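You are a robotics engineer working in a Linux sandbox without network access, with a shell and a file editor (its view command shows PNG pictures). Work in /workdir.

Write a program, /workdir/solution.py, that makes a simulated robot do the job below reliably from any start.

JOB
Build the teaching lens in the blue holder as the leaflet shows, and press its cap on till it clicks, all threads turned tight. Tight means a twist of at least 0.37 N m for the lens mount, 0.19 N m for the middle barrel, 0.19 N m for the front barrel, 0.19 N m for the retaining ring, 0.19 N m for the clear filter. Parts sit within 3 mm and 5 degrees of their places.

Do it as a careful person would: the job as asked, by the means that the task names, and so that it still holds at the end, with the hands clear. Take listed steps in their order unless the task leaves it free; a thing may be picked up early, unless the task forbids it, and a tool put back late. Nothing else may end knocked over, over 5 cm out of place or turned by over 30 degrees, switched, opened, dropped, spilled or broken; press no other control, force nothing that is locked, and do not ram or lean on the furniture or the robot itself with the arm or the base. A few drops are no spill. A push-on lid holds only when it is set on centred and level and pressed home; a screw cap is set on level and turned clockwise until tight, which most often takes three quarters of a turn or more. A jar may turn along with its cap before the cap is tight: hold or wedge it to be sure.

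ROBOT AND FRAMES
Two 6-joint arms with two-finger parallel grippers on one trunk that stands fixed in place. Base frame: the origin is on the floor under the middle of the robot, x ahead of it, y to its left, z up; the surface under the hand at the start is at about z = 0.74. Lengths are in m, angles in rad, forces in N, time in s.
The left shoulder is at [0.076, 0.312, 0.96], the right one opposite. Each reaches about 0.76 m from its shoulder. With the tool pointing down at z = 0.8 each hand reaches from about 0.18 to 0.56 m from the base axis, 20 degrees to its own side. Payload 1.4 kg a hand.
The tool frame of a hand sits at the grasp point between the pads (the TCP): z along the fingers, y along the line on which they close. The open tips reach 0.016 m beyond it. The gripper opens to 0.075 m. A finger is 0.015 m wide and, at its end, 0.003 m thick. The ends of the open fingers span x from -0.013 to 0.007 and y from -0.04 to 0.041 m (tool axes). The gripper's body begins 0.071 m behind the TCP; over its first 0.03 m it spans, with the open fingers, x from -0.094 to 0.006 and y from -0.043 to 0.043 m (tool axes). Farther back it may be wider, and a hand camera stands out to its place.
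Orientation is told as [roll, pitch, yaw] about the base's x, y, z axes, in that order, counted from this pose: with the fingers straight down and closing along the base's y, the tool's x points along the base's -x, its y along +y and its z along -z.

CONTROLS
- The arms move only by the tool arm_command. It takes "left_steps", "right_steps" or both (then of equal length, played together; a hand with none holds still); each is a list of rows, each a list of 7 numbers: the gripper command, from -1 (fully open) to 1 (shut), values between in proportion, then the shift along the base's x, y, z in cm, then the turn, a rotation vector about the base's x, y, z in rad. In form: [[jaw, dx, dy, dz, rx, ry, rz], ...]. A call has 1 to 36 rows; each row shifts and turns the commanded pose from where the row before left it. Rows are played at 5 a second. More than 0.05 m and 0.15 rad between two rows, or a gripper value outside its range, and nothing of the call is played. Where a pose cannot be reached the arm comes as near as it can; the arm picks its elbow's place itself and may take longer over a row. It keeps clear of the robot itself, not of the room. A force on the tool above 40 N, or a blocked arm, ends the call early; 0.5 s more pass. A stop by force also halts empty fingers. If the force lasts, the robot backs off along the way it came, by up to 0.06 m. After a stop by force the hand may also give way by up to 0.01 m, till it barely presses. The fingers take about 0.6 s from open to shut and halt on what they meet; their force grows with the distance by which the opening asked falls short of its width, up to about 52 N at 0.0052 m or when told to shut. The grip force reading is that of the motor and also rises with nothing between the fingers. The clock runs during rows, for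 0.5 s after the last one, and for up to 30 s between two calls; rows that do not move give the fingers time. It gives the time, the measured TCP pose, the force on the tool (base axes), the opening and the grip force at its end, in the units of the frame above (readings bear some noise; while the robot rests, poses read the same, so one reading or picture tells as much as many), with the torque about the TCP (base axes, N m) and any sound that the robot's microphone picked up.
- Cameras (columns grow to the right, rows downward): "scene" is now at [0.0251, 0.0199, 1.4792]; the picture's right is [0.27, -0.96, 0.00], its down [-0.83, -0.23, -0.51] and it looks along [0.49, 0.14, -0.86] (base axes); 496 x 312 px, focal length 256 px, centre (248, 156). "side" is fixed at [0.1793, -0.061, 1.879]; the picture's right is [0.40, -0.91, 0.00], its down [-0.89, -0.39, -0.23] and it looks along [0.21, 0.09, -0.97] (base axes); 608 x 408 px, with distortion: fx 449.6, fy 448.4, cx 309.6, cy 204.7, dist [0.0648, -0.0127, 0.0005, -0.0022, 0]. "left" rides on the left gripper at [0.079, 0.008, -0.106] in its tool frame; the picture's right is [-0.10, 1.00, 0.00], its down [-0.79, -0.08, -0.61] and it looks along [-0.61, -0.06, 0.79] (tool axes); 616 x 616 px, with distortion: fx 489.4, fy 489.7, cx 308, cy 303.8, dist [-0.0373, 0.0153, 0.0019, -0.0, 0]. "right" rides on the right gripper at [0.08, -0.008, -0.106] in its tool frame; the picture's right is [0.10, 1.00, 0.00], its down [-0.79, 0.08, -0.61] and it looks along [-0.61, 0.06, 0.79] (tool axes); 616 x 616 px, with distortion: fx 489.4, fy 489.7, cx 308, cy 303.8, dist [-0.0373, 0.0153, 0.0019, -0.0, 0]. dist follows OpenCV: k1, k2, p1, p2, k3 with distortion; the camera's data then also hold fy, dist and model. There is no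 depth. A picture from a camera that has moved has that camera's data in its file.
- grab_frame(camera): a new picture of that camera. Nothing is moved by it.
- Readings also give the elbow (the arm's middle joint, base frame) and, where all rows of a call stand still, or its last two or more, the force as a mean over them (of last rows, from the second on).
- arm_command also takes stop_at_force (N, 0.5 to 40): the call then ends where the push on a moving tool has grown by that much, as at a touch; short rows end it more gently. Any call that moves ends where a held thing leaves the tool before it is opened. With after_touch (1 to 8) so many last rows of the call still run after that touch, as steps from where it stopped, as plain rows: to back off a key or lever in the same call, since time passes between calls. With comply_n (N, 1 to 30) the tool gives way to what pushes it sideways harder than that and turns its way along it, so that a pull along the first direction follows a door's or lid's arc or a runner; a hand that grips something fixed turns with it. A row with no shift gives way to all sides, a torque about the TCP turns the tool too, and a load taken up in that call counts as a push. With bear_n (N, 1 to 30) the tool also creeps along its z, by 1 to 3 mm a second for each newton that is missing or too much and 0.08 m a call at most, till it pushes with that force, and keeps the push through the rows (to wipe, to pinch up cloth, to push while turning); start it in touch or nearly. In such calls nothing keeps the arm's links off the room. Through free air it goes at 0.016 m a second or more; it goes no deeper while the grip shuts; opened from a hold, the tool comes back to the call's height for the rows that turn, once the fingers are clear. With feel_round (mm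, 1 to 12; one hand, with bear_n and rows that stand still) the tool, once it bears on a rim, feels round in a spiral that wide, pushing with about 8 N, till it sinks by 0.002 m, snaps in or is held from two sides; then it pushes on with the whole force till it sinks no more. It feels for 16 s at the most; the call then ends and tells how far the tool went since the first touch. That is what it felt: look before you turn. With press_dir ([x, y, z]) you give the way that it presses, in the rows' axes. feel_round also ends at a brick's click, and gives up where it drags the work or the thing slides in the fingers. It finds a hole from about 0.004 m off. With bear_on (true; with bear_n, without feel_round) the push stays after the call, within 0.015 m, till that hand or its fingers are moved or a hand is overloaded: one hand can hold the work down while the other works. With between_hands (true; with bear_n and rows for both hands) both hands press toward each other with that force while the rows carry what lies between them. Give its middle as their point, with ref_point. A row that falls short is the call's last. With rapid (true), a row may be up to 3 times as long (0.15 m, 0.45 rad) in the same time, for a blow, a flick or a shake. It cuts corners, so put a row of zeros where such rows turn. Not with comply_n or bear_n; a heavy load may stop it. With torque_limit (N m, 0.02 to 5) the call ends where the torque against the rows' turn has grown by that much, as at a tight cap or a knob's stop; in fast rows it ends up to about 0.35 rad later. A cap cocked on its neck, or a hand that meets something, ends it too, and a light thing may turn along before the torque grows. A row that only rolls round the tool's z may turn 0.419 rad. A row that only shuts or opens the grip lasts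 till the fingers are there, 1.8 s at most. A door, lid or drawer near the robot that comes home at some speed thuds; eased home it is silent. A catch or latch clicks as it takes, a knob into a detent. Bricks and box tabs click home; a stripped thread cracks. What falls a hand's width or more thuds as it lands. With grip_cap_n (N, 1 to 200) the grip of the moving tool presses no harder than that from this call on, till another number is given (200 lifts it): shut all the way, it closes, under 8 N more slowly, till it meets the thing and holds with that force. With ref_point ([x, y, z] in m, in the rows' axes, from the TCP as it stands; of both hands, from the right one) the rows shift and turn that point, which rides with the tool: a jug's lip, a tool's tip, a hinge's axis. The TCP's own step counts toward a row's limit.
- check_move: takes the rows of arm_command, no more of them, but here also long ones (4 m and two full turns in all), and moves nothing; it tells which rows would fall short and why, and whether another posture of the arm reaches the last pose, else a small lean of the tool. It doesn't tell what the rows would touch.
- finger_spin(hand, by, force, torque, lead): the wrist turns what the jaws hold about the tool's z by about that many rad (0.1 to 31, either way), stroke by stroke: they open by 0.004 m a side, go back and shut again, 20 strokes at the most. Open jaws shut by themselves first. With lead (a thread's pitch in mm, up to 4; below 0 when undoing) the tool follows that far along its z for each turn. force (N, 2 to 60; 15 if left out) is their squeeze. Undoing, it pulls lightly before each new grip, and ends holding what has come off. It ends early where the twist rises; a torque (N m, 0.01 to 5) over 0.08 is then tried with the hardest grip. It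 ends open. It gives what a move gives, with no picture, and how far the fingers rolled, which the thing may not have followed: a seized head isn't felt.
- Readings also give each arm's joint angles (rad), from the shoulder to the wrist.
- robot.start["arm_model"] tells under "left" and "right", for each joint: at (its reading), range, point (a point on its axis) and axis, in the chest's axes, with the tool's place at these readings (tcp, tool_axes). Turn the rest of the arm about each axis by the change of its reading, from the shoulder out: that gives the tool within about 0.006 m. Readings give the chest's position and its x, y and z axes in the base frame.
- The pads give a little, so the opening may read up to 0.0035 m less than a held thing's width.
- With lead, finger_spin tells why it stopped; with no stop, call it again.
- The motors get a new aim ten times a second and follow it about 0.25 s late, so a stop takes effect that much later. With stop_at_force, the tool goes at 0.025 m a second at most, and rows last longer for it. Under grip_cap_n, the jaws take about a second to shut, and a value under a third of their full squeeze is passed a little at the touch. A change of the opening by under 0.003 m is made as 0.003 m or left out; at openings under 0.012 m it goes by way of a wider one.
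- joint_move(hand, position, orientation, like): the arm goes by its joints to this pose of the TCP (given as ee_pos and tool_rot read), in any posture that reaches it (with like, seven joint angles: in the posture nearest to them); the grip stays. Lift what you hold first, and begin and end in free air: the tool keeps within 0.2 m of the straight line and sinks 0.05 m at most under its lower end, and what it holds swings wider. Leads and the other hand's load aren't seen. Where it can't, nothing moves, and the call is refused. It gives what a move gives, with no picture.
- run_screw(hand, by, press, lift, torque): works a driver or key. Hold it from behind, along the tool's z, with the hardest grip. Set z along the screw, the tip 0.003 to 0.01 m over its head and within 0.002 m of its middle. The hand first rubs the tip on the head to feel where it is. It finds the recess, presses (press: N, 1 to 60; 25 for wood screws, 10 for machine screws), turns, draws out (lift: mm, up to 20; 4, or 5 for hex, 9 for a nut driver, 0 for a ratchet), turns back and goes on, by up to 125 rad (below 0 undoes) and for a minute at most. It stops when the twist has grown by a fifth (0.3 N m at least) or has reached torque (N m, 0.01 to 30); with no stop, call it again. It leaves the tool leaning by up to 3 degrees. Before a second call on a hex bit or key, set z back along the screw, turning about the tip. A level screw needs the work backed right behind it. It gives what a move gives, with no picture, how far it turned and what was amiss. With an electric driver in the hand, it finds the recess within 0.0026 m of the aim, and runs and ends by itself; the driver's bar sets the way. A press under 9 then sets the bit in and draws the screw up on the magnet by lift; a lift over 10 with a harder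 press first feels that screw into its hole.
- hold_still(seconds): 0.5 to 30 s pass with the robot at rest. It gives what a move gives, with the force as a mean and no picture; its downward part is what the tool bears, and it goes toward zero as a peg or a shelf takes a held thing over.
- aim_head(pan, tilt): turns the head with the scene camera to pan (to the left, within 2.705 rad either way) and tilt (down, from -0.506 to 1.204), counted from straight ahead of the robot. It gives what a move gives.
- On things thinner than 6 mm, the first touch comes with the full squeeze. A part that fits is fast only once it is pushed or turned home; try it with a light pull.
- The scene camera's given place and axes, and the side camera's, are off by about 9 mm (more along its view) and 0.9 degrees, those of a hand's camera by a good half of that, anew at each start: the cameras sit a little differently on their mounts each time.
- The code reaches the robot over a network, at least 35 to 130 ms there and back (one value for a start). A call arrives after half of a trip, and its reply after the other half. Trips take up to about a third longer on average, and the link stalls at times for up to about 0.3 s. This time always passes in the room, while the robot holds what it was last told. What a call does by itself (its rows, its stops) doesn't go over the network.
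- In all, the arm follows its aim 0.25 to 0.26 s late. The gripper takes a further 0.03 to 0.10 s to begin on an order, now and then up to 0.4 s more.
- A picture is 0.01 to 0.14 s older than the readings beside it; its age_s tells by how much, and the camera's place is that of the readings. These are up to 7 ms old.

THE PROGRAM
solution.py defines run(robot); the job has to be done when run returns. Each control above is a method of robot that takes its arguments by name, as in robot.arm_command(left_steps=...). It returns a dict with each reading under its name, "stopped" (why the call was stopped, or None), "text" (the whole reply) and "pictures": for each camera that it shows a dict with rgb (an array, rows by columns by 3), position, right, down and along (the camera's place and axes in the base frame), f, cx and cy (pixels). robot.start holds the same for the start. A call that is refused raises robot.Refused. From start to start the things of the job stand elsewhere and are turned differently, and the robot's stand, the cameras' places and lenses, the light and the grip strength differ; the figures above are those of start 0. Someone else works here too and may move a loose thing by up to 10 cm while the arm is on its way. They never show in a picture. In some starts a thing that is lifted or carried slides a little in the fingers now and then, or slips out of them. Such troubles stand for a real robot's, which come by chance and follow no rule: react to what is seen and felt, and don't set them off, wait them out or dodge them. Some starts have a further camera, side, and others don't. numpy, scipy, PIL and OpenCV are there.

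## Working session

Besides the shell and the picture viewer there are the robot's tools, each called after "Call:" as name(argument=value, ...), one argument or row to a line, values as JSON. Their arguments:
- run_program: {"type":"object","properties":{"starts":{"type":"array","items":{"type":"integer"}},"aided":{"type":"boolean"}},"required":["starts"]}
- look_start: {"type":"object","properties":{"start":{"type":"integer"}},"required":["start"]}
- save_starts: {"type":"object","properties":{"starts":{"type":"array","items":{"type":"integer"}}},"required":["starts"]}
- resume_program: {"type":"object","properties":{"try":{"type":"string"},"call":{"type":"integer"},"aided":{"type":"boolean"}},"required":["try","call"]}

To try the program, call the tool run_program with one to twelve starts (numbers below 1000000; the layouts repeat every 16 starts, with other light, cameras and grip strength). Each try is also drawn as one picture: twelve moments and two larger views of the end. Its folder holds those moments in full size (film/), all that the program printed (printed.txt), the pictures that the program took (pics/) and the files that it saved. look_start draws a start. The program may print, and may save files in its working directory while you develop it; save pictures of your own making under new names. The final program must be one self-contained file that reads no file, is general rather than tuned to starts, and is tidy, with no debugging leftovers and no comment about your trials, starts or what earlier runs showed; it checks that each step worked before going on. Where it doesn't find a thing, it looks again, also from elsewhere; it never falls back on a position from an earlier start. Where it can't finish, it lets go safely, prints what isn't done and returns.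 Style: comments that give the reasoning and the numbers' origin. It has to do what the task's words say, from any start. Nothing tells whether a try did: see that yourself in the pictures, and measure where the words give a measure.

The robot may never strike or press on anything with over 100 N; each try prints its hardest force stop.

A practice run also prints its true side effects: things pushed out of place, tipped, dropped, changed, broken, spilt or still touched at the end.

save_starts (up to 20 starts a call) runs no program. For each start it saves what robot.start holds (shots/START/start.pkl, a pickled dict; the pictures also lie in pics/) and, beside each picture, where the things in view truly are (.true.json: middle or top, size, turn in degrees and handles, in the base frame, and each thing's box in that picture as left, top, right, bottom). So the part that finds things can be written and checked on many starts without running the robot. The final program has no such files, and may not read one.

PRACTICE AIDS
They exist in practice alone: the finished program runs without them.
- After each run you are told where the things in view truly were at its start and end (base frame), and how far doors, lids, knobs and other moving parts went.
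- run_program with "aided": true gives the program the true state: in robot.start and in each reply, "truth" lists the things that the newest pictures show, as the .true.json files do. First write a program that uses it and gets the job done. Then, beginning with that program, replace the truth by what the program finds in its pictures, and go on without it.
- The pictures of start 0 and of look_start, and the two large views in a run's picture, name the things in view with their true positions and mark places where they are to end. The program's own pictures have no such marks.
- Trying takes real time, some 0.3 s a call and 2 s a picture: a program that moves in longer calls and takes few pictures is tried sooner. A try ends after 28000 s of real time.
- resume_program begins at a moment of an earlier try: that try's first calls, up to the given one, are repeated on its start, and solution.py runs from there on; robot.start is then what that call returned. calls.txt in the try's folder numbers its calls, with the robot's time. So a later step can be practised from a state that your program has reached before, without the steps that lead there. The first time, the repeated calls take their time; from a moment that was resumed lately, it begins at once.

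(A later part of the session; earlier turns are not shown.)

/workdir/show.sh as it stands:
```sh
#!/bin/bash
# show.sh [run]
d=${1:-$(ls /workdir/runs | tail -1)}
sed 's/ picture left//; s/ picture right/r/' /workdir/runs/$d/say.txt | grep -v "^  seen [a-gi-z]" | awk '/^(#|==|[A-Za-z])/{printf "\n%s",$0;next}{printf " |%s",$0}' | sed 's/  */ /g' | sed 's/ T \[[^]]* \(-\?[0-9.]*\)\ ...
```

```bash
cd /workdir; W=260 ./show.sh 023_start0 | grep -v "^#[0-9]* [lr] [0-9]* p .* op 0.075" | head -c 28000
```

```text
#4 picture scene
#6 | seen holder ('score 0.53 share 1.00', [-1.5, 7.3, 12.2])
#8 | seen holder ('score 0.56 share 1.00', [0.9, 0.7, -0.7])
#10 | seen holder ('score 0.55 share 1.00', [1.5, -1.0, -1.4])
#12 | seen holder ('score 0.53 share 1.00', [0.5, 0.9, -1.6])
#14 | seen holder ('score 0.53 share 1.00', [-0.7, -0.6, -0.3])
#16 | NEW middle barrel 0.45 [0.737 0.244 0.731] was None | NEW small lens cell 0.78 [0.583 0.159 0.739] was None | NEW flat lens cell 0.43 [0.757 0.154 0.741] was None | NEW front cap 0.73 [0.595 0.095 0.737] was None 
#18 | NEW lens mount 0.72 [0.534 0.269 0.741] was None | NEW clear filter 0.63 [0.428 0.148 0.744] was None | seen holder ('score 0.55 share 1.00', [0.5, 0.2, 1.0])
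#20 | NEW iris unit 0.91 [0.384 0.232 0.74 ] was None | seen holder ('score 0.54 share 0.90', [-0.3, 1.7, 0.2])
#22 | NEW large lens cell 0.81 [0.332 0.556 0.743] was None | NEW aperture ring 0.84 [0.399 0.413 0.742] was None 
#24
#26 | MISS middle barrel ('score 0.32 share 1.00', [-5.0, -3.1, -2.4])
#28
#30 | NEW focus ring 0.79 [0.465 0.611 0.741] was None 
#32
#34 | NEW middle barrel 0.66 [0.392 0.021 0.741] was 0.0 | NEW flat lens cell 0.53 [ 0.362 -0.149 0.738] was 0.42994018973926434 
#36 | NEW front barrel 0.65 [ 0.538 -0.007 0.739] was None | seen holder ('score 0.61 share 0.87', [-0.2, -0.1, -0.5])
#38
#41r | seen holder ('score 0.60 share 1.00', [-12.5, -11.4, 3.0])
#43r | seen holder ('score 0.61 share 1.00', [0.6, -1.6, 0.8])
#45r | seen holder ('score 0.57 share 1.00', [0.3, 3.0, -1.9])
#47r | seen holder ('score 0.56 share 1.00', [-2.0, 0.3, 1.7])
#49r | seen holder ('score 0.57 share 1.00', [-0.0, 0.6, -0.9])
#51r | NEW retaining ring 0.63 [ 0.645 -0.259 0.74 ] was None 
#53r
#55r
#57r
#59r
#61r
== CHECKPOINT 61 surveyed
relay front cap left -0.66 0.43
#63 l 22 p [0.5862 0.1057 0.8124] yaw -0.66 F [-2.58, 0.71, -0.22] Tz 0.0 op 0.0699 0.0 
#64
#65 l 3 p [0.5934 0.1021 0.8204] yaw -0.66 F [-3.41, 0.82, -0.02] Tz 0.04 op 0.0699 0.0 
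#66 l 6 p [0.594 0.1019 0.7673] yaw -0.66 F [0.1, 0.3, 0.2] Tz 0.01 op 0.0699 0.0 
#67 | MISS front cap ('score 0.09 share 1.00', [2.1, 1.7, 2.1])
#68 l 6 p [0.5941 0.1025 0.8149] yaw -0.66 F [1.9, -1.6, -0.3] Tz 0.01 op 0.0699 0.1 
relay front cap left -0.66 0.43
#69 l 3 p [0.5858 0.1045 0.8066] yaw -0.66 F [4.11, -1.54, -0.39] Tz 0.0 op 0.0699 0.1 
#70 | NEW front cap 0.71 [0.614 0.008 0.74 ] was 0.0 
fetch lens mount [0.5372 0.2702 0.74 ] [ 0. -0.06 0.42]
#71 l 14 p [0.5332 0.2668 0.8161] yaw -0.07 F [0.42, 0.01, 0.17] Tz -0.02 op 0.0591 0.0 
#72 | NEW focus ring 0.61 [0.831 0.228 0.737] was 0.7859434810963546 
#73 l 3 p [0.5332 0.2696 0.8258] yaw -0.07 F [-1.28, -0.31, -0.4] Tz -0.01 op 0.0591 0.1 
#74 l 6 p [0.5338 0.2704 0.7755] yaw -0.07 F [-0.6, 0.1, -0.2] Tz 0.0 op 0.0591 0.1 
#75
#76 l 2 p [0.5334 0.27 0.7728] yaw -0.06 F [-0.3, -0.6, 0.3] Tz 0.02 op 0.0591 0.1 
#77 l 2 p [0.534 0.2711 0.7691] yaw -0.06 F [-0.4, -0.7, 0.1] Tz 0.03 op 0.0591 0.0 
#78 l 2 p [0.5339 0.2708 0.7691] yaw -0.06 F [0.3, 0.0, 0.3] Tz 0.01 op 0.0591 0.1 
#79 l 2 p [0.5322 0.2706 0.7676] yaw -0.06 F [-0.4, -1.1, 0.0] Tz -0.01 op 0.0591 0.1 
#80 l 1 p [0.5312 0.2707 0.7674] yaw -0.06 F [-0.44, -0.05, 1.04] Tz 0.03 op 0.0447 52.1 
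#81 l 4 p [0.5255 0.2719 0.8174] yaw -0.06 F [0.1, -1.1, -1.4] Tz 0.04 op 0.0447 52.4 
#82 | load lens mount ('score 0.75', 1, [-0.1, -0.3, 0.0], [0.1, -0.1, -0.1])
#83 l 11 p [0.5041 0.1387 0.8251] yaw 0.26 F [-0.21, -0.13, -0.23] Tz 0.06 op 0.0447 52.0 
#84 | load lens mount ('score 0.72', 1, [-0.0, -0.0, 0.1], [0.0, 0.0, -0.0]) | seen holder ('score 0.49 share 0.74', [1.7, 0.6, 1.2]) | held [-3.7 -1.5 57.3] | TRUTH lens mount [0.516, 0.138, 0.815] foot [0.797, 0.832] yaw -109.0 tilt 1
#85 l 4 p [0.5035 0.139 0.7977] yaw 0.26 F [-0.8, 0.7, -0.5] Tz 0.0 op 0.0447 51.8 
#86 l 2 p [0.5035 0.139 0.7977] yaw 0.26 F [0.2, -0.24, -0.42] Tz 0.0 op 0.0447 51.7 
#87 l 2 p [0.5064 0.1399 0.7971] yaw 0.26 F [0.1, 0.0, -1.4] Tz 0.02 op 0.0447 52.0 
#88 l 2 p [0.5062 0.1392 0.7971] yaw 0.26 F [-0.6, 1.5, -1.2] Tz 0.01 op 0.0447 52.3 
#89 | load lens mount ('score 0.74', 1, [0.3, 0.0, -0.3], [-0.0, 0.2, 0.0]) | seen holder ('score 0.49 share 0.66', [0.4, 1.4, -1.3]) | held [-1.3 0.7 29.1] | TRUTH lens mount [0.519, 0.141, 0.787] foot [0.769, 0.804] yaw -108.0 tilt 0
#90 l 2 p [0.5068 0.1391 0.7955] yaw 0.26 F [-0.8, 0.6, -1.0] Tz 0.03 op 0.0447 51.6 
#91 l 2 p [0.5061 0.1398 0.7943] yaw 0.26 F [1.3, -0.1, -1.4] Tz 0.02 op 0.0447 52.0 
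#92 l 2 p [0.5061 0.1398 0.7966] yaw 0.26 F [0.0, -0.1, -2.1] Tz 0.02 op 0.0447 52.4 
#93 | load lens mount ('score 0.75', 1, [0.0, -0.0, -0.0], [-0.0, 0.0, 0.0]) | seen holder ('score 0.47 share 0.66', [-0.9, -0.1, -0.1]) | held [-1.5 2.1 28.9] | TRUTH lens mount [0.519, 0.142, 0.786] foot [0.769, 0.803] yaw -108.0 tilt 0
#94 l 2 p [0.5072 0.14 0.7984] yaw 0.26 F [-0.3, 1.1, -1.5] Tz -0.03 op 0.0447 52.2 
#95 l 2 p [0.5074 0.1395 0.7986] yaw 0.26 F [-0.3, 0.8, -2.3] Tz 0.0 op 0.0447 51.9 
#96 l 2 p [0.5074 0.1395 0.7986] yaw 0.26 F [-0.8, -0.4, -1.0] Tz -0.01 op 0.0447 51.9 
#97 | load lens mount ('score 0.73', 1, [-0.1, 0.0, 0.1], [-0.0, -0.0, 0.0]) | seen holder ('score 0.47 share 0.68', [-0.2, 0.1, 0.3]) | held [-0.1 0.6 31. ] | TRUTH lens mount [0.52, 0.141, 0.788] foot [0.771, 0.805] yaw -108.0 tilt 0
== CHECKPOINT 97 hover lens mount | foot [-0.1 0.6 31. ]
#98 l 2 p [0.5103 0.139 0.7955] yaw 0.26 F [-0.4, 0.8, -0.3] Tz -0.02 op 0.0447 52.1 | foot [ 3.2 -0.4 27.8]
#99 l 2 p [0.5069 0.1399 0.7905] yaw 0.26 F [-0.6, 0.3, -0.5] Tz -0.02 op 0.0447 52.7 | foot [-0.2 0.4 23.6]
#100 l 2 p [0.507 0.1388 0.789 ] yaw 0.26 F [-0.4, 0.6, -0.2] Tz -0.01 op 0.0447 51.5 | foot [ 0.3 -0.1 21.4]
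#101 l 2 p [0.5067 0.1389 0.7881] yaw 0.26 F [-1.1, 1.0, 1.4] Tz -0.01 op 0.0447 51.8 | foot [ 0.2 -0.2 21.1]
#102 l 2 p [0.5062 0.1388 0.7844] yaw 0.26 F [1.1, 0.2, 2.9] Tz 0.01 op 0.0447 51.8 | foot [-0.4 -0.7 17.5]
#103 l 2 p [0.5064 0.1387 0.7844] yaw 0.26 F [0.1, -0.3, 3.2] Tz -0.02 op 0.0447 51.4 | foot [-0.1 -0.6 17.4]
#104 l 2 p [0.5061 0.138 0.7843] yaw 0.26 F [-3.5, 0.7, 3.3] Tz 0.0 op 0.0447 52.0 | foot [-0.6 -0.4 17. ]
#105 l 2 p [0.5067 0.1388 0.7847] yaw 0.26 F [-2.3, 0.9, 3.5] Tz -0.03 op 0.0447 51.6 | foot [-0.4 0. 16.8]
#106 l 2 p [0.5062 0.1389 0.7842] yaw 0.26 F [-2.6, 1.4, 4.5] Tz -0.03 op 0.0447 51.4 | foot [-0.5 -0.2 16.7]
#107 l 19 p [0.5093 0.1455 0.7854] yaw -0.80 F [-0.5, -0.2, 1.5] Tz -0.01 op 0.0447 51.9 {'torque_limit': 0.4} stopped in row 13 (left hand): the torque grew by the amount asked; the commanded pose is now the measured one {'stopped in row 13 (left hand)': 'the
#108 l 2 p [0.5091 0.1456 0.7849] yaw -0.80 F [-0.35, 0.12, 1.25] Tz 0.02 op 0.0447 51.9 
#109 l 1 p [0.5091 0.1456 0.7849] yaw -0.80 F [-0.76, 0.3, 0.34] Tz 0.03 op 0.0588 0.1 
#110 l 7 p [0.5084 0.1416 0.7881] yaw -0.05 F [-1.8, -0.3, -0.1] Tz -0.03 op 0.0588 0.1 
#111 l 2 p [0.5076 0.141 0.7865] yaw -0.04 F [-1.5, 0.1, 0.1] Tz -0.01 op 0.0588 0.0 
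#112 l 1 p [0.5085 0.1401 0.787 ] yaw -0.04 F [-0.7, 0.43, 0.09] Tz -0.06 op 0.0447 51.9 
#113 l 3 p [0.5085 0.1406 0.7874] yaw -0.04 F [0.84, -0.61, 2.75] Tz 0.3 op 0.0447 51.9 
#114 l 3 p [0.5085 0.1405 0.7866] yaw -0.05 F [-0.71, -0.04, 2.17] Tz 0.48 op 0.0447 51.5 
#115 l 3 p [0.5087 0.1403 0.7875] yaw -0.06 F [-0.93, -1.54, 2.0] Tz 0.64 op 0.0447 52.2 
#116 l 2 p [0.5089 0.1418 0.7871] yaw -0.05 F [-0.2, 0.1, -0.5] Tz 0.12 op 0.0447 51.9 
#117 l 1 p [0.5085 0.1405 0.7865] yaw -0.06 F [0.26, -0.18, 0.54] Tz 0.0 op 0.0588 0.1 
#118 l 4 p [0.5078 0.1412 0.8221] yaw -0.06 F [-0.2, 0.0, -0.4] Tz -0.02 op 0.0588 0.2 
#119 | seen holder ('score 0.42 share 0.95', [0.1, -0.2, -0.5]) | TRUTH lens mount [0.52, 0.14, 0.775] foot [0.758, 0.792] yaw -169.0 tilt 0 | on lens lens mount score 0.76 z 18.1 aside 0.1 lean 0.3 depth -0.6
== CHECKPOINT 119 built lens mount
fetch small lens cell [0.5859 0.1596 0.74 ] [ 0. -0.26 0.42]
#120 l 11 p [0.5834 0.1571 0.8116] yaw -0.27 F [0.42, -0.39, 0.52] Tz -0.01 op 0.0429 0.1 
#121 | seen holder ('score 0.75 share 0.23', [0.1, 0.2, 0.1]) | MISS focus ring ('score 0.20 share 0.61', [5.4, -5.8, 0.1])
#122 l 3 p [0.5797 0.1599 0.8199] yaw -0.27 F [-0.03, -0.37, -0.53] Tz 0.02 op 0.0429 0.0 
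#123 l 5 p [0.5817 0.1597 0.7772] yaw -0.27 F [-0.5, -0.1, 0.6] Tz 0.01 op 0.0429 0.0 
#124 | seen holder ('score 0.71 share 0.37', [0.5, -0.3, 0.1])
#125 l 2 p [0.5819 0.1591 0.7732] yaw -0.27 F [0.3, 0.1, 1.3] Tz -0.04 op 0.0429 0.1 
#126 l 2 p [0.5801 0.1596 0.7688] yaw -0.27 F [-0.8, 0.1, 0.7] Tz -0.01 op 0.0429 0.0 
#127 l 2 p [0.5826 0.1612 0.7712] yaw -0.26 F [-1.1, 0.7, 0.0] Tz -0.01 op 0.0429 0.0 
#128 l 2 p [0.5828 0.1611 0.7717] yaw -0.26 F [0.0, -0.4, -0.5] Tz -0.01 op 0.0429 0.1 
#129 l 1 p [0.5824 0.1611 0.7718] yaw -0.26 F [-0.5, 0.0, 0.34] Tz -0.01 op 0.0288 52.2 
#130 l 4 p [0.5792 0.1615 0.822 ] yaw -0.26 F [-0.8, -0.3, -0.7] Tz -0.02 op 0.0288 52.5 
#131 | load small lens cell ('score 0.78', 1, [-0.3, 0.3, 0.3], [-0.0, -0.5, 0.0])
#132 l 12 p [0.5075 0.1423 0.8368] yaw -0.35 F [-0.32, -0.15, -0.24] Tz 0.01 op 0.0288 52.0 
#133 | load small lens cell ('score 0.81', 1, [0.4, 0.1, -0.4], [-0.0, 0.3, 0.0]) | seen holder ('score 0.63 share 0.81', [-0.7, 0.2, -0.3]) | held [-1.1 1.4 65.8] | TRUTH small lens cell [0.519, 0.141, 0.818] foot [0.805, 0.83] yaw 179.0 tilt 1
#134 l 2 p [0.5081 0.1424 0.8298] yaw -0.35 F [1.1, 0.8, -0.9] Tz -0.02 op 0.0288 52.1 
#135 l 2 p [0.5072 0.1427 0.8258] yaw -0.35 F [-0.4, 0.0, -0.4] Tz -0.01 op 0.0288 52.0 
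#136 l 2 p [0.5088 0.1425 0.8283] yaw -0.34 F [-0.5, 0.1, -0.8] Tz 0.01 op 0.0288 52.1 
#137 | load small lens cell ('score 0.80', 1, [0.1, 0.0, -0.1], [-0.0, 0.0, 0.0]) | seen holder ('score 0.62 share 0.83', [-0.0, 0.4, -0.5]) | MISS focus ring ('score 0.21 share 1.00', [3.6, -2.5, -3.6]) | held [ 0. 0.6 57. ] | TRUTH small lens cell [0.52, 0.1
== CHECKPOINT 137 hover small lens cell | foot [ 0. 0.6 57. ]
#138 l 2 p [0.5105 0.1423 0.8231] yaw -0.34 F [-3.3, 2.1, -0.7] Tz 0.01 op 0.0288 51.8 | foot [ 1.1 -0.4 52. ]
#139 l 2 p [0.5099 0.1415 0.8222] yaw -0.34 F [-0.5, 0.4, 1.5] Tz 0.03 op 0.0288 51.9 | foot [ 1. -0.9 50.9]
#140 l 2 p [0.51 0.1424 0.822 ] yaw -0.34 F [-0.6, -0.1, 1.1] Tz 0.0 op 0.0288 52.0 | foot [ 1.1 -0. 50.7]
#141 l 2 p [0.5091 0.1427 0.8153] yaw -0.34 F [0.6, 0.3, 0.1] Tz 0.01 op 0.0288 52.0 | foot [-0.7 0.7 44. ]
#142 l 2 p [0.509 0.143 0.8099] yaw -0.34 F [-0.2, 0.4, -1.0] Tz 0.0 op 0.0288 52.2 | foot [-0. 0.8 38.6]
#143 l 2 p [0.5093 0.1428 0.8092] yaw -0.34 F [-0.8, 0.7, 3.3] Tz 0.0 op 0.0288 51.8 | foot [ 0.1 0.8 37.9]
#144 l 2 p [0.5092 0.1429 0.8087] yaw -0.34 F [-1.1, 0.1, 2.3] Tz -0.01 op 0.0288 51.9 | foot [ 0.1 0.7 37.8]
#145 l 2 p [0.5092 0.1432 0.8087] yaw -0.34 F [1.8, -0.9, 2.9] Tz 0.0 op 0.0288 52.1 | foot [ 0.2 1.3 37.5]
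#146 l 2 p [0.5093 0.1433 0.8082] yaw -0.34 F [-0.6, 0.2, 3.1] Tz -0.01 op 0.0288 52.2 | foot [ 0. 1.2 37.1]
#147 l 2 p [0.5087 0.143 0.8077] yaw -0.34 F [-1.5, 1.0, 5.6] Tz -0.01 op 0.0288 52.3 | foot [-0.5 0.7 36.8]
#148 l 2 p [0.5094 0.1427 0.8091] yaw -0.34 F [-3.9, -0.5, 1.2] Tz 0.0 op 0.0288 52.0 
#149 l 1 p [0.5099 0.1429 0.8088] yaw -0.34 F [0.33, -0.04, 0.52] Tz 0.04 op 0.0426 0.1 
#150 l 3 p [0.5098 0.1423 0.8312] yaw -0.35 F [0.2, -0.2, -1.2] Tz 0.02 op 0.0426 0.0 
#151 | seen holder ('score 0.60 share 0.89', [0.3, 0.2, -0.7]) | MISS focus ring ('score 0.25 share 1.00', [6.7, -5.9, -3.6]) | TRUTH small lens cell [0.52, 0.14, 0.79] foot [0.778, 0.802] yaw 179.0 tilt 0 | on lens small lens cell score 0.87 z 38.3 aside 0.0 
== CHECKPOINT 151 built small lens cell
fetch aperture ring [0.399 0.4116 0.74 ] [0. 0.32 0.42]
#152 l 16 p [0.39 0.4058 0.8153] yaw 0.31 F [0.17, -0.12, 0.71] Tz -0.01 op 0.0687 0.0 
#153
#154 l 3 p [0.3949 0.4097 0.8186] yaw 0.31 F [-0.84, -0.85, -0.1] Tz 0.0 op 0.0687 0.0 
#155 l 6 p [0.3968 0.4112 0.7647] yaw 0.30 F [1.0, -0.3, 0.1] Tz 0.04 op 0.0687 0.1 
#156
#157 l 2 p [0.3953 0.4104 0.7603] yaw 0.30 F [-0.7, -0.4, 0.4] Tz 0.02 op 0.0687 0.1 
#158 l 2 p [0.3945 0.4102 0.7595] yaw 0.32 F [-0.9, 0.0, 0.4] Tz 0.01 op 0.0687 0.2 
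#159 l 1 p [0.3948 0.4107 0.7596] yaw 0.32 F [-0.03, -0.03, -0.04] Tz 0.0 op 0.0555 52.3 
#160 l 4 p [0.3926 0.4093 0.813 ] yaw 0.32 F [0.9, 1.0, -0.6] Tz -0.01 op 0.0555 52.6 
#161 | load aperture ring ('score 0.85', 1, [0.0, 0.2, -0.0], [-0.0, 0.1, 0.0])
#162 l 16 p [0.5103 0.1431 0.8359] yaw -0.35 F [0.13, -0.58, 0.15] Tz 0.03 op 0.0555 52.2 
#163 | load aperture ring ('score 0.81', 1, [-0.0, 0.0, 0.0], [-0.0, -0.0, 0.0]) | seen holder ('score 0.64 share 0.74', [-0.3, -0.1, -0.5]) | held [ 1.7 1.7 76.5] | TRUTH aperture ring [0.522, 0.142, 0.825] foot [0.816, 0.834] yaw 18.0 tilt 0
#164 l 2 p [0.51 0.1435 0.829 ] yaw -0.35 F [-0.6, -1.3, 1.0] Tz 0.01 op 0.0555 52.0 
#165 l 2 p [0.5081 0.1425 0.8272] yaw -0.35 F [-0.9, 0.2, 0.4] Tz -0.03 op 0.0555 52.0 
#166 l 2 p [0.5081 0.1425 0.8278] yaw -0.34 F [-0.9, 1.1, 0.4] Tz 0.01 op 0.0555 51.9 
#167 | load aperture ring ('score 0.81', 1, [0.0, 0.0, -0.1], [0.0, 0.0, -0.0]) | seen holder ('score 0.62 share 0.72', [-0.7, 0.1, -0.2]) | MISS focus ring ('score 0.21 share 0.62', [5.0, -0.1, -3.6]) | held [-0.5 0.7 68.9] | TRUTH aperture ring [0.52, 0.141,
== CHECKPOINT 167 hover aperture ring | foot [-0.5 0.7 68.9]
#168 l 2 p [0.5096 0.141 0.8265] yaw -0.34 F [-0.5, 1.0, -0.5] Tz -0.01 op 0.0555 51.9 | foot [ 0.3 -0.6 66.8]
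#169 l 2 p [0.5101 0.1418 0.8248] yaw -0.34 F [-0.6, 1.2, 0.6] Tz 0.0 op 0.0555 51.7 | foot [ 0.7 -0.7 65.1]
#170 l 2 p [0.5077 0.1427 0.8207] yaw -0.34 F [-0.1, 0.6, -1.0] Tz -0.05 op 0.0555 52.4 | foot [-1. -0.1 61.9]
#171 l 2 p [0.5087 0.1423 0.8187] yaw -0.34 F [0.1, 0.0, -0.8] Tz 0.0 op 0.0555 52.0 | foot [-0.5 0.1 59.3]
#172 l 2 p [0.5086 0.1413 0.8162] yaw -0.34 F [-0.6, -0.1, 0.4] Tz 0.02 op 0.0555 52.2 | foot [-0.5 -0.5 56.7]
#173 l 2 p [0.5085 0.1423 0.8132] yaw -0.34 F [-0.5, -0.2, -0.7] Tz -0.03 op 0.0555 51.8 | foot [-0.3 -0. 53.7]
#174 l 2 p [0.5087 0.1422 0.8098] yaw -0.34 F [-1.6, 0.3, -0.7] Tz -0.02 op 0.0555 51.9 | foot [-0.3 -0.2 50.2]
#175 l 2 p [0.5098 0.1418 0.8075] yaw -0.34 F [0.4, -0.1, 0.6] Tz 0.0 op 0.0555 51.9 | foot [ 0.5 -0.3 47.8]
#176 l 2 p [0.5093 0.142 0.8052] yaw -0.34 F [0.5, 0.1, -0.2] Tz 0.02 op 0.0555 52.1 | foot [ 0.1 0.1 45.1]
#177 l 2 p [0.509 0.1421 0.8039] yaw -0.34 F [0.1, 0.6, 0.3] Tz 0.01 op 0.0555 51.6 | foot [ 0.1 0.3 44.3]
#178 l 2 p [0.509 0.1421 0.8039] yaw -0.34 F [-0.1, 1.1, 0.8] Tz 0.0 op 0.0555 52.0 | foot [ 0.1 0.3 44.2]
#179 l 2 p [0.508 0.143 0.7994] yaw -0.34 F [0.1, -0.2, 0.0] Tz 0.0 op 0.0555 51.5 | foot [-0.7 0.7 40.2]
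#180 l 2 p [0.509 0.1425 0.7972] yaw -0.34 F [-0.2, -0.2, 0.5] Tz 0.02 op 0.0555 51.8 | foot [-0. 0.4 37.9]
#181 l 2 p [0.5086 0.1426 0.7942] yaw -0.34 F [0.2, 0.2, 0.4] Tz -0.03 op 0.0555 52.5 | foot [-0.7 0.5 34.3]
#182 l 2 p [0.5086 0.1426 0.7906] yaw -0.34 F [-1.1, -0.1, -0.3] Tz 0.02 op 0.0555 51.7 | foot [-0.6 0.6 31. ]
#183 l 2 p [0.5092 0.1424 0.7876] yaw -0.34 F [-0.2, 0.5, -0.3] Tz -0.01 op 0.0555 51.9 | foot [ 0.1 0.1 28.1]
#184 l 2 p [0.5094 0.1423 0.7877] yaw -0.34 F [-1.4, -0.2, 1.8] Tz -0.01 op 0.0555 51.5 | foot [ 0.2 -0.1 27.7]
#185 l 2 p [0.5089 0.1422 0.7873] yaw -0.34 F [0.1, -0.2, 4.3] Tz 0.01 op 0.0555 51.9 | foot [ 0.2 0.4 27.6]
#186 l 2 p [0.5088 0.1422 0.7871] yaw -0.34 F [-1.6, 0.7, 3.1] Tz -0.02 op 0.0555 52.5 | foot [-0.3 0.6 27. ]
#187 l 2 p [0.5086 0.1426 0.7862] yaw -0.34 F [-0.5, 0.3, 4.4] Tz 0.01 op 0.0555 52.5 | foot [-0.3 0.6 26.8]
#188 l 2 p [0.5094 0.1422 0.7877] yaw -0.34 F [0.8, -0.7, 2.2] Tz 0.02 op 0.0555 51.7 
#189 l 1 p [0.5094 0.1429 0.788 ] yaw -0.34 F [-0.21, -0.17, 0.66] Tz 0.03 op 0.0693 0.1 
#190 l 5 p [0.5073 0.1438 0.8321] yaw -0.35 F [-0.5, -0.6, -0.1] Tz 0.03 op 0.0693 0.0 
#191 | seen holder ('score 0.57 share 0.92', [1.4, 0.3, -0.3]) | TRUTH aperture ring [0.52, 0.14, 0.777] foot [0.768, 0.786] yaw 18.0 tilt 0 | on lens aperture ring score 0.84 z 28.3 aside 0.1 lean 0.1 depth 0.2
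== CHECKPOINT 191 built aperture ring
fetch middle barrel [0.3962 0.0223 0.74 ] [ 0. -0.69 0.42]
#192 l 12 p [0.3969 0.0162 0.8132] yaw -0.70 F [0.18, 0.33, 0.57] Tz 0.0 op 0.0615 0.1 
#193
#194 l 3 p [0.3911 0.024 0.8273] yaw -0.70 F [0.28, -0.34, -0.57] Tz 0.02 op 0.0615 0.1 
#195 l 6 p [0.3941 0.0248 0.7798] yaw -0.70 F [-0.3, -0.1, 0.4] Tz -0.01 op 0.0615 0.0 
#196
#197 l 2 p [0.3934 0.0243 0.7744] yaw -0.70 F [0.3, 0.3, 0.2] Tz 0.0 op 0.0615 0.1 
#198 l 1 p [0.3928 0.0249 0.7736] yaw -0.70 F [-0.2, -0.09, 0.87] Tz 0.02 op 0.0483 52.1 
#199 l 4 p [0.3899 0.028 0.8244] yaw -0.71 F [0.1, 0.0, -1.3] Tz 0.0 op 0.0483 52.1 
#200 | load middle barrel ('score 0.55', 1, [0.2, 0.1, -0.0], [0.0, 0.3, -0.0])
#201 l 16 p [0.5063 0.1403 0.8489] yaw 0.25 F [-1.12, 0.61, -0.4] Tz -0.01 op 0.0483 51.3 
#202 | load middle barrel ('score 0.58', 1, [0.1, -0.1, -0.2], [0.2, -0.0, -0.1]) | seen holder ('score 0.67 share 0.63', [0.8, 0.4, 0.1]) | held [-4.1 -0.3 74.6] | TRUTH middle barrel [0.517, 0.14, 0.835] foot [0.814, 0.855] yaw -93.0 tilt 0
#203 l 2 p [0.5077 0.1391 0.8422] yaw 0.25 F [0.7, 1.0, -0.4] Tz -0.02 op 0.0483 52.7 
#204 l 2 p [0.508 0.1393 0.8421] yaw 0.25 F [0.2, -0.3, -0.4] Tz -0.03 op 0.0483 51.8 
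#205 l 2 p [0.509 0.1401 0.8417] yaw 0.26 F [-0.3, -0.6, -0.5] Tz 0.0 op 0.0483 52.3 
#206 | load middle barrel ('score 0.58', 1, [0.0, -0.0, -0.0], [0.0, -0.0, -0.0]) | seen holder ('score 0.67 share 0.61', [0.2, 0.0, -0.0]) | held [-0.5 0.4 67.8] | TRUTH middle barrel [0.521, 0.14, 0.828] foot [0.808, 0.848] yaw -92.0 tilt 0
== CHECKPOINT 206 hover middle barrel | foot [-0.5 0.4 67.8]
#207 l 2 p [0.5104 0.1399 0.8355] yaw 0.26 F [0.0, 0.5, -1.2] Tz -0.01 op 0.0483 52.2 | foot [ 1. 0.3 62. ]
#208 l 2 p [0.5103 0.14 0.8307] yaw 0.26 F [0.1, 0.4, 0.3] Tz -0.02 op 0.0483 51.5 | foot [ 1.1 0.2 57.5]
#209 l 2 p [0.509 0.1399 0.8257] yaw 0.26 F [-0.3, 0.2, 0.3] Tz 0.0 op 0.0483 52.2 | foot [-0.9 0.4 52. ]
#210 l 2 p [0.509 0.1394 0.8229] yaw 0.26 F [-1.5, 0.3, 2.0] Tz -0.02 op 0.048 52.1 | foot [-1.1 -0.5 48.8]
#211 l 2 p [0.509 0.1394 0.8229] yaw 0.26 F [-0.9, 0.2, 2.9] Tz -0.03 op 0.048 51.8 | foot [-1. -0.3 48.6]
#212 l 2 p [0.508 0.1388 0.8219] yaw 0.26 F [-1.0, 0.0, 2.2] Tz -0.05 op 0.048 51.7 | foot [-1.5 -1.3 48.1]
#213 l 2 p [0.508 0.1388 0.8219] yaw 0.26 F [-1.4, 0.8, 3.1] Tz 0.04 op 0.048 52.4 | foot [-1.4 -0.8 48.1]
#214 l 2 p [0.5083 0.1392 0.8218] yaw 0.26 F [-1.0, 0.6, 2.4] Tz -0.04 op 0.048 51.9 | foot [-1.4 -0.9 47.9]
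#215 l 18 p [0.5126 0.1455 0.8215] yaw -1.55 F [-2.4, 0.1, 2.7] Tz 0.05 op 0.048 51.6 {'torque_limit': 0.4} | turned 1.81 [ 0.3 2.3 48. ]
#216 l 2 p [0.513 0.1455 0.8229] yaw -1.55 F [0.4, -0.5, 0.2] Tz 0.02 op 0.048 51.8 
#217 l 1 p [0.5125 0.1457 0.8219] yaw -1.55 F [1.21, -0.18, 0.41] Tz -0.02 op 0.0612 0.1 
#218 l 19 p [0.5097 0.1376 0.8241] yaw 0.85 F [-2.2, 1.1, 0.5] Tz -0.04 op 0.0612 0.1 
#219 l 2 p [0.5115 0.1367 0.8222] yaw 0.85 F [-1.9, 0.1, 0.2] Tz -0.01 op 0.0612 0.1 
#220 l 2 p [0.5093 0.1382 0.8197] yaw 0.86 F [2.2, -1.6, -1.1] Tz -0.01 op 0.0612 0.0 
#221 l 2 p [0.5091 0.1377 0.8181] yaw 0.86 F [0.5, -1.1, -1.0] Tz -0.03 op 0.0612 0.1 
#222 l 1 p [0.5099 0.1376 0.8179] yaw 0.86 F [0.58, -0.06, -0.19] Tz 0.02 op 0.0483 52.1 
#223 l 24 p [0.5126 0.1447 0.8172] yaw -1.54 F [-2.7, 0.2, -0.1] Tz 0.07 op 0.0483 52.3 {'torque_limit': 0.4} | turned 4.21 [-0.1 -1. 47.8]
#224 l 2 p [0.5124 0.1435 0.8173] yaw -1.55 F [1.3, 0.0, 1.0] Tz 0.02 op 0.0483 52.0 
#225 l 1 p [0.5128 0.1444 0.8173] yaw -1.55 F [0.96, -0.16, 0.02] Tz 0.06 op 0.0615 0.0 
#226 l 19 p [0.5103 0.138 0.8245] yaw 0.85 F [-2.8, 0.9, -0.1] Tz 0.0 op 0.0615 0.0 
#227 l 2 p [0.5089 0.1377 0.8208] yaw 0.86 F [-1.0, 0.4, 0.1] Tz -0.02 op 0.0615 0.0 
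#228 l 2 p [0.5099 0.1373 0.8213] yaw 0.86 F [-1.2, -0.3, 0.7] Tz 0.01 op 0.0615 0.0 
#229 l 1 p [0.5097 0.1374 0.8201] yaw 0.86 F [-0.16, -0.32, 0.73] Tz 0.03 op 0.0483 51.9 
#230 l 25 p [0.5128 0.1448 0.8198] yaw -1.54 F [-3.5, 1.3, -0.2] Tz 0.05 op 0.0483 51.7 {'torque_limit': 0.4} | turned 6.61 [-0.1 -0.1 47.6]
#231 l 2 p [0.5122 0.1437 0.8202] yaw -1.54 F [-0.2, -0.5, 0.2] Tz 0.04 op 0.0483 51.9 
#232 l 1 p [0.5124 0.1437 0.8202] yaw -1.55 F [0.86, -0.42, 0.36] Tz 0.0 op 0.0612 0.1 
#233 l 19 p [0.5103 0.1378 0.8236] yaw 0.85 F [-1.3, 1.4, 0.5] Tz -0.05 op 0.0612 0.0 
#234 l 2 p [0.5098 0.1377 0.8194] yaw 0.87 F [-1.8, 1.6, 0.5] Tz -0.04 op 0.0612 0.1 
#235 l 1 p [0.5103 0.1375 0.8207] yaw 0.86 F [0.19, 0.47, 0.15] Tz 0.0 op 0.0483 51.9 
#236 l 25 p [0.5124 0.1442 0.8201] yaw -1.53 F [-1.6, -0.4, 0.3] Tz 0.01 op 0.0483 52.2 {'torque_limit': 0.4} | turned 9.00 [ 0.6 -0.7 47.4]
#237 l 2 p [0.5129 0.1437 0.8206] yaw -1.53 F [0.8, -0.3, 0.1] Tz -0.01 op 0.0483 51.7 
#238 l 1 p [0.5124 0.1449 0.8205] yaw -1.53 F [0.11, -0.18, 0.12] Tz 0.05 op 0.0612 0.0 
#239 l 19 p [0.5091 0.139 0.8239] yaw 0.85 F [-0.9, 0.2, -0.7] Tz -0.04 op 0.0612 0.1 
#240 l 2 p [0.5092 0.1379 0.823 ] yaw 0.85 F [-0.5, -0.1, 0.1] Tz -0.02 op 0.0612 0.0 
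#241 l 2 p [0.5099 0.1389 0.82 ] yaw 0.86 F [-1.8, 1.7, 0.4] Tz -0.06 op 0.0612 0.1 
#242 l 1 p [0.5106 0.1385 0.8197] yaw 0.86 F [-0.94, 0.51, 0.04] Tz -0.01 op 0.0483 51.8 
#243 l 24 p [0.5129 0.1445 0.8194] yaw -1.54 F [-3.4, 0.3, -0.1] Tz 0.09 op 0.0483 51.9 {'torque_limit': 0.4} | turned 11.40 [ 0.4 0.3 46.8]
#244 l 2 p [0.5132 0.1443 0.8203] yaw -1.54 F [0.4, -1.5, 0.1] Tz 0.03 op 0.0483 52.0 
#245 l 1 p [0.5126 0.1444 0.8191] yaw -1.54 F [1.53, -0.31, 0.18] Tz 0.04 op 0.0612 0.1 
#246 l 19 p [0.5109 0.1386 0.8234] yaw 0.85 F [1.3, 0.5, -0.3] Tz -0.02 op 0.0612 0.1 
#247 l 2 p [0.511 0.1375 0.8234] yaw 0.85 F [0.4, -0.6, 0.0] Tz 0.0 op 0.0612 0.0 
#248 l 2 p [0.5094 0.138 0.8185] yaw 0.86 F [-0.9, 0.2, 0.3] Tz -0.01 op 0.0612 0.1 
#249 l 2 p [0.5097 0.1373 0.8177] yaw 0.87 F [-1.0, 0.6, 0.3] Tz 0.04 op 0.0612 0.1 
#250 l 2 p [0.5088 0.1377 0.8176] yaw 0.87 F [0.0, 0.1, -0.1] Tz 0.01 op 0.0612 0.0 
#251 l 1 p [0.5102 0.1374 0.818 ] yaw 0.87 F [-0.17, 0.34, -0.05] Tz 0.0 op 0.0483 51.7 
#252 l 25 p [0.5123 0.1427 0.8183] yaw -1.54 F [2.4, -0.8, -0.1] Tz 0.06 op 0.0483 51.6 {'torque_limit': 0.4} | turned 13.81 [ 0.1 -1.5 47. ]
#253 l 2 p [0.5122 0.1437 0.8178] yaw -1.54 F [0.6, -0.6, -0.1] Tz 0.06 op 0.048 51.1 
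#254 l 1 p [0.5124 0.1437 0.8178] yaw -1.55 F [0.46, 0.22, 0.0] Tz 0.01 op 0.0612 0.0 
#255 l 19 p [0.5089 0.1377 0.8236] yaw 0.85 F [-1.7, 0.3, -0.2] Tz -0.03 op 0.0612 0.1 
#256 l 2 p [0.5091 0.1371 0.8222] yaw 0.85 F [-3.1, 2.4, 0.3] Tz -0.01 op 0.0612 0.2 
#257 l 2 p [0.5101 0.1378 0.8205] yaw 0.85 F [-1.5, 0.7, -0.1] Tz -0.02 op 0.0612 0.0 
#258 l 1 p [0.5105 0.1385 0.82 ] yaw 0.86 F [-0.1, 0.13, 0.83] Tz 0.02 op 0.0477 52.0 
#259 l 24 p [0.5132 0.1441 0.8204] yaw -1.55 F [2.8, -0.3, 1.0] Tz 0.05 op 0.0477 52.4 {'torque_limit': 0.4} | turned 16.22 [ 1.1 0.2 46.8]
#260 l 2 p [0.5127 0.1443 0.8199] yaw -1.55 F [-2.5, 0.1, -1.0] Tz 0.07 op 0.0477 52.2 
#261 l 1 p [0.5131 0.1443 0.8199] yaw -1.56 F [-0.15, -0.38, 0.11] Tz 0.04 op 0.0618 0.0 
#262 l 19 p [0.5088 0.1388 0.8232] yaw 0.85 F [-0.4, -0.7, -0.1] Tz 0.0 op 0.0618 0.1 
#263 l 2 p [0.5086 0.1388 0.8214] yaw 0.85 F [0.9, 0.0, 0.1] Tz -0.04 op 0.0618 0.1 
#264 l 2 p [0.5094 0.1375 0.8187] yaw 0.86 F [-2.2, 1.4, 0.6] Tz 0.0 op 0.0618 0.1 
#265 l 1 p [0.5104 0.1374 0.819 ] yaw 0.86 F [-0.91, 0.6, 0.22] Tz -0.07 op 0.048 52.0 
#266 l 25 p [0.5125 0.1448 0.8187] yaw -1.53 F [-0.3, -0.9, 0.5] Tz 0.27 op 0.048 51.9 {'torque_limit': 0.4} | turned 18.61 [ 1.2 -0.5 46.2]
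#267 l 2 p [0.513 0.1447 0.8192] yaw -1.53 F [-2.5, 0.3, -0.2] Tz 0.12 op 0.048 51.3 
#268 l 1 p [0.5133 0.1436 0.8201] yaw -1.53 F [0.11, -0.41, -0.11] Tz 0.04 op 0.0618 0.1 
#269 l 12 p [0.5068 0.1419 0.8197] yaw -0.05 F [-2.7, 1.5, -1.1] Tz -0.03 op 0.0618 0.1 
#270 l 2 p [0.5075 0.1401 0.8193] yaw -0.04 F [-0.4, 0.3, -0.1] Tz -0.06 op 0.0618 0.0 
#271 l 1 p [0.5088 0.1406 0.8202] yaw -0.04 F [0.54, -0.08, 0.64] Tz 0.03 op 0.048 51.7 
#272 l 3 p [0.5086 0.1404 0.8202] yaw -0.05 F [-1.12, 0.08, 1.97] Tz 0.27 op 0.048 52.3 
#273 l 3 p [0.5088 0.1403 0.8202] yaw -0.07 F [0.6, -0.36, 0.72] Tz 0.27 op 0.048 51.4 
#274 l 3 p [0.5092 0.1409 0.8202] yaw -0.10 F [-1.03, 0.09, 1.12] Tz 0.23 op 0.048 51.6 
#275 l 3 p [0.5092 0.1412 0.82 ] yaw -0.12 F [0.31, -0.38, 1.07] Tz 0.32 op 0.048 52.0 
#276 l 3 p [0.5085 0.1406 0.8198] yaw -0.15 F [-0.49, -0.35, 0.82] Tz 0.33 op 0.048 52.0 
#277 l 3 p [0.5089 0.1412 0.8198] yaw -0.18 F [0.49, -0.92, 2.47] Tz 0.3 op 0.048 51.1 
#278 l 3 p [0.5091 0.1414 0.8203] yaw -0.21 F [-0.53, -0.43, 1.71] Tz 0.35 op 0.048 51.5 
#279 l 3 p [0.5092 0.1415 0.8205] yaw -0.24 F [0.31, -0.44, 1.75] Tz 0.3 op 0.048 51.3 
#280 l 3 p [0.5092 0.1411 0.8206] yaw -0.27 F [-0.06, -0.63, 1.0] Tz 0.36 op 0.048 51.8 
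#281 l 3 p [0.5096 0.1423 0.8206] yaw -0.28 F [-0.14, -1.9, 1.56] Tz 0.67 op 0.048 52.0 
#282 l 2 p [0.5096 0.1424 0.8204] yaw -0.27 F [-2.6, 0.5, 0.0] Tz 0.13 op 0.048 51.4 
#283 l 1 p [0.5091 0.1426 0.8199] yaw -0.28 F [0.39, -0.25, -0.16] Tz 0.0 op 0.0621 0.1 
#284 l 4 p [0.5066 0.1425 0.8592] yaw -0.29 F [0.3, 0.2, -0.4] Tz 0.01 op 0.0621 0.0 
#285 | MISS holder ('score 0.39 share 0.81', [-0.0, 0.3, -0.2]) | TRUTH middle barrel [0.52, 0.14, 0.806] foot [0.786, 0.826] yaw -92.0 tilt 0 | on lens middle barrel score 0.62 z 46.4 aside 0.2 lean 0.3 depth -0.5
== CHECKPOINT 285 built middle barrel
fetch iris unit [0.3885 0.232 0.74 ] [ 0. -0.2 0.42]
#286 l 13 p [0.3765 0.2311 0.8148] yaw -0.22 F [-0.6, -0.08, 1.07] Tz -0.01 op 0.0489 0.1 
#287 | seen holder ('score 0.61 share 0.41', [0.0, -0.1, -5.1])
#288 l 3 p [0.3822 0.2327 0.8231] yaw -0.21 F [-0.19, -0.03, -0.96] Tz 0.02 op 0.0489 0.0 
#289 l 6 p [0.3832 0.232 0.7716] yaw -0.22 F [0.3, -0.1, 1.2] Tz 0.0 op 0.0489 0.2 
#290 | seen holder ('score 0.66 share 0.24', [0.0, -1.3, -5.3])
#291 l 2 p [0.3839 0.2316 0.7678] yaw -0.22 F [0.1, -0.2, -0.1] Tz 0.0 op 0.0489 0.0 
#292 l 2 p [0.3829 0.2323 0.7666] yaw -0.21 F [-0.5, -0.3, 0.3] Tz 0.0 op 0.0489 0.0 
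#293 l 2 p [0.3846 0.2326 0.767 ] yaw -0.20 F [-0.5, -0.8, 0.1] Tz -0.01 op 0.0489 0.1 
#294 l 2 p [0.3855 0.2322 0.7672] yaw -0.20 F [1.1, -0.3, 0.1] Tz -0.03 op 0.0489 0.1 
#295 l 1 p [0.3858 0.2333 0.7672] yaw -0.20 F [-0.12, -0.05, 0.07] Tz 0.01 op 0.0345 51.2 
#296 l 4 p [0.3825 0.235 0.8214] yaw -0.20 F [-1.2, -0.2, -2.0] Tz 0.02 op 0.0345 52.4 
#297 | load iris unit ('score 0.82', 1, [-0.6, 0.6, -0.0], [-0.0, 0.0, 0.0])
#298 l 14 p [0.5081 0.1421 0.8689] yaw -0.34 F [0.31, -0.19, -0.03] Tz 0.03 op 0.0345 52.1 
#299 | load iris unit ('score 0.82', 1, [0.4, 0.0, -0.5], [-0.1, 0.2, 0.1]) | seen holder ('score 0.59 share 0.63', [-1.2, 0.0, -0.4]) | held [ -0.8 1.1 102.9] | TRUTH iris unit [0.52, 0.141, 0.852] foot [0.843, 0.861] yaw 153.0 tilt 0
#300 l 2 p [0.5083 0.1431 0.8618] yaw -0.34 F [0.3, 0.3, -0.2] Tz 0.0 op 0.0345 51.8 
#301 l 2 p [0.5091 0.1418 0.8595] yaw -0.34 F [0.0, 0.1, 0.0] Tz -0.05 op 0.0345 51.9 
#302 l 2 p [0.5091 0.1429 0.8577] yaw -0.34 F [-0.8, 1.3, 0.1] Tz 0.02 op 0.0345 51.7 
#303 | load iris unit ('score 0.80', 1, [0.2, 0.0, -0.2], [-0.1, 0.2, 0.0]) | seen holder ('score 0.60 share 0.68', [0.5, 0.1, -0.0]) | held [-1.5 0.2 91.9] | TRUTH iris unit [0.519, 0.14, 0.841] foot [0.831, 0.85] yaw 153.0 tilt 0
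== CHECKPOINT 303 hover iris unit | foot [-1.5 0.2 91.9]
#304 l 2 p [0.5106 0.1418 0.8557] yaw -0.34 F [-1.9, -0.7, -0.5] Tz 0.01 op 0.0345 51.9 | foot [ 0.3 0.3 89.5]
#305 l 2 p [0.5109 0.1416 0.8538] yaw -0.34 F [-0.8, 0.2, 0.4] Tz 0.01 op 0.0345 51.9 | foot [ 0.7 -0.2 87.4]
#306 l 2 p [0.5105 0.1407 0.8518] yaw -0.34 F [0.4, -0.2, -0.2] Tz -0.01 op 0.0345 52.0 | foot [ 0. -0.3 85.5]
#307 l 2 p [0.5105 0.1407 0.8518] yaw -0.34 F [-0.3, 0.6, 0.1] Tz 0.02 op 0.0345 51.4 | foot [ 0. -0.4 85.3]
#308 l 2 p [0.5089 0.1427 0.8457] yaw -0.34 F [1.1, -0.5, 0.7] Tz 0.01 op 0.0345 52.3 | foot [-1.5 0.5 79.5]
#309 l 2 p [0.5096 0.142 0.8429] yaw -0.34 F [-0.2, -0.1, 1.0] Tz -0.02 op 0.0345 51.8 | foot [-0.4 0.1 76.6]
#310 l 2 p [0.5093 0.1411 0.8429] yaw -0.34 F [-0.8, 0.1, 2.0] Tz -0.02 op 0.0345 51.6 | foot [-0.5 -0.2 76.4]
#311 l 2 p [0.5093 0.1411 0.8429] yaw -0.34 F [1.0, -0.4, 1.2] Tz 0.0 op 0.0345 52.1 | foot [-0.8 -0.2 76.3]
#312 l 2 p [0.5094 0.142 0.8418] yaw -0.34 F [-2.3, 0.3, 1.6] Tz 0.03 op 0.0345 52.1 | foo
```

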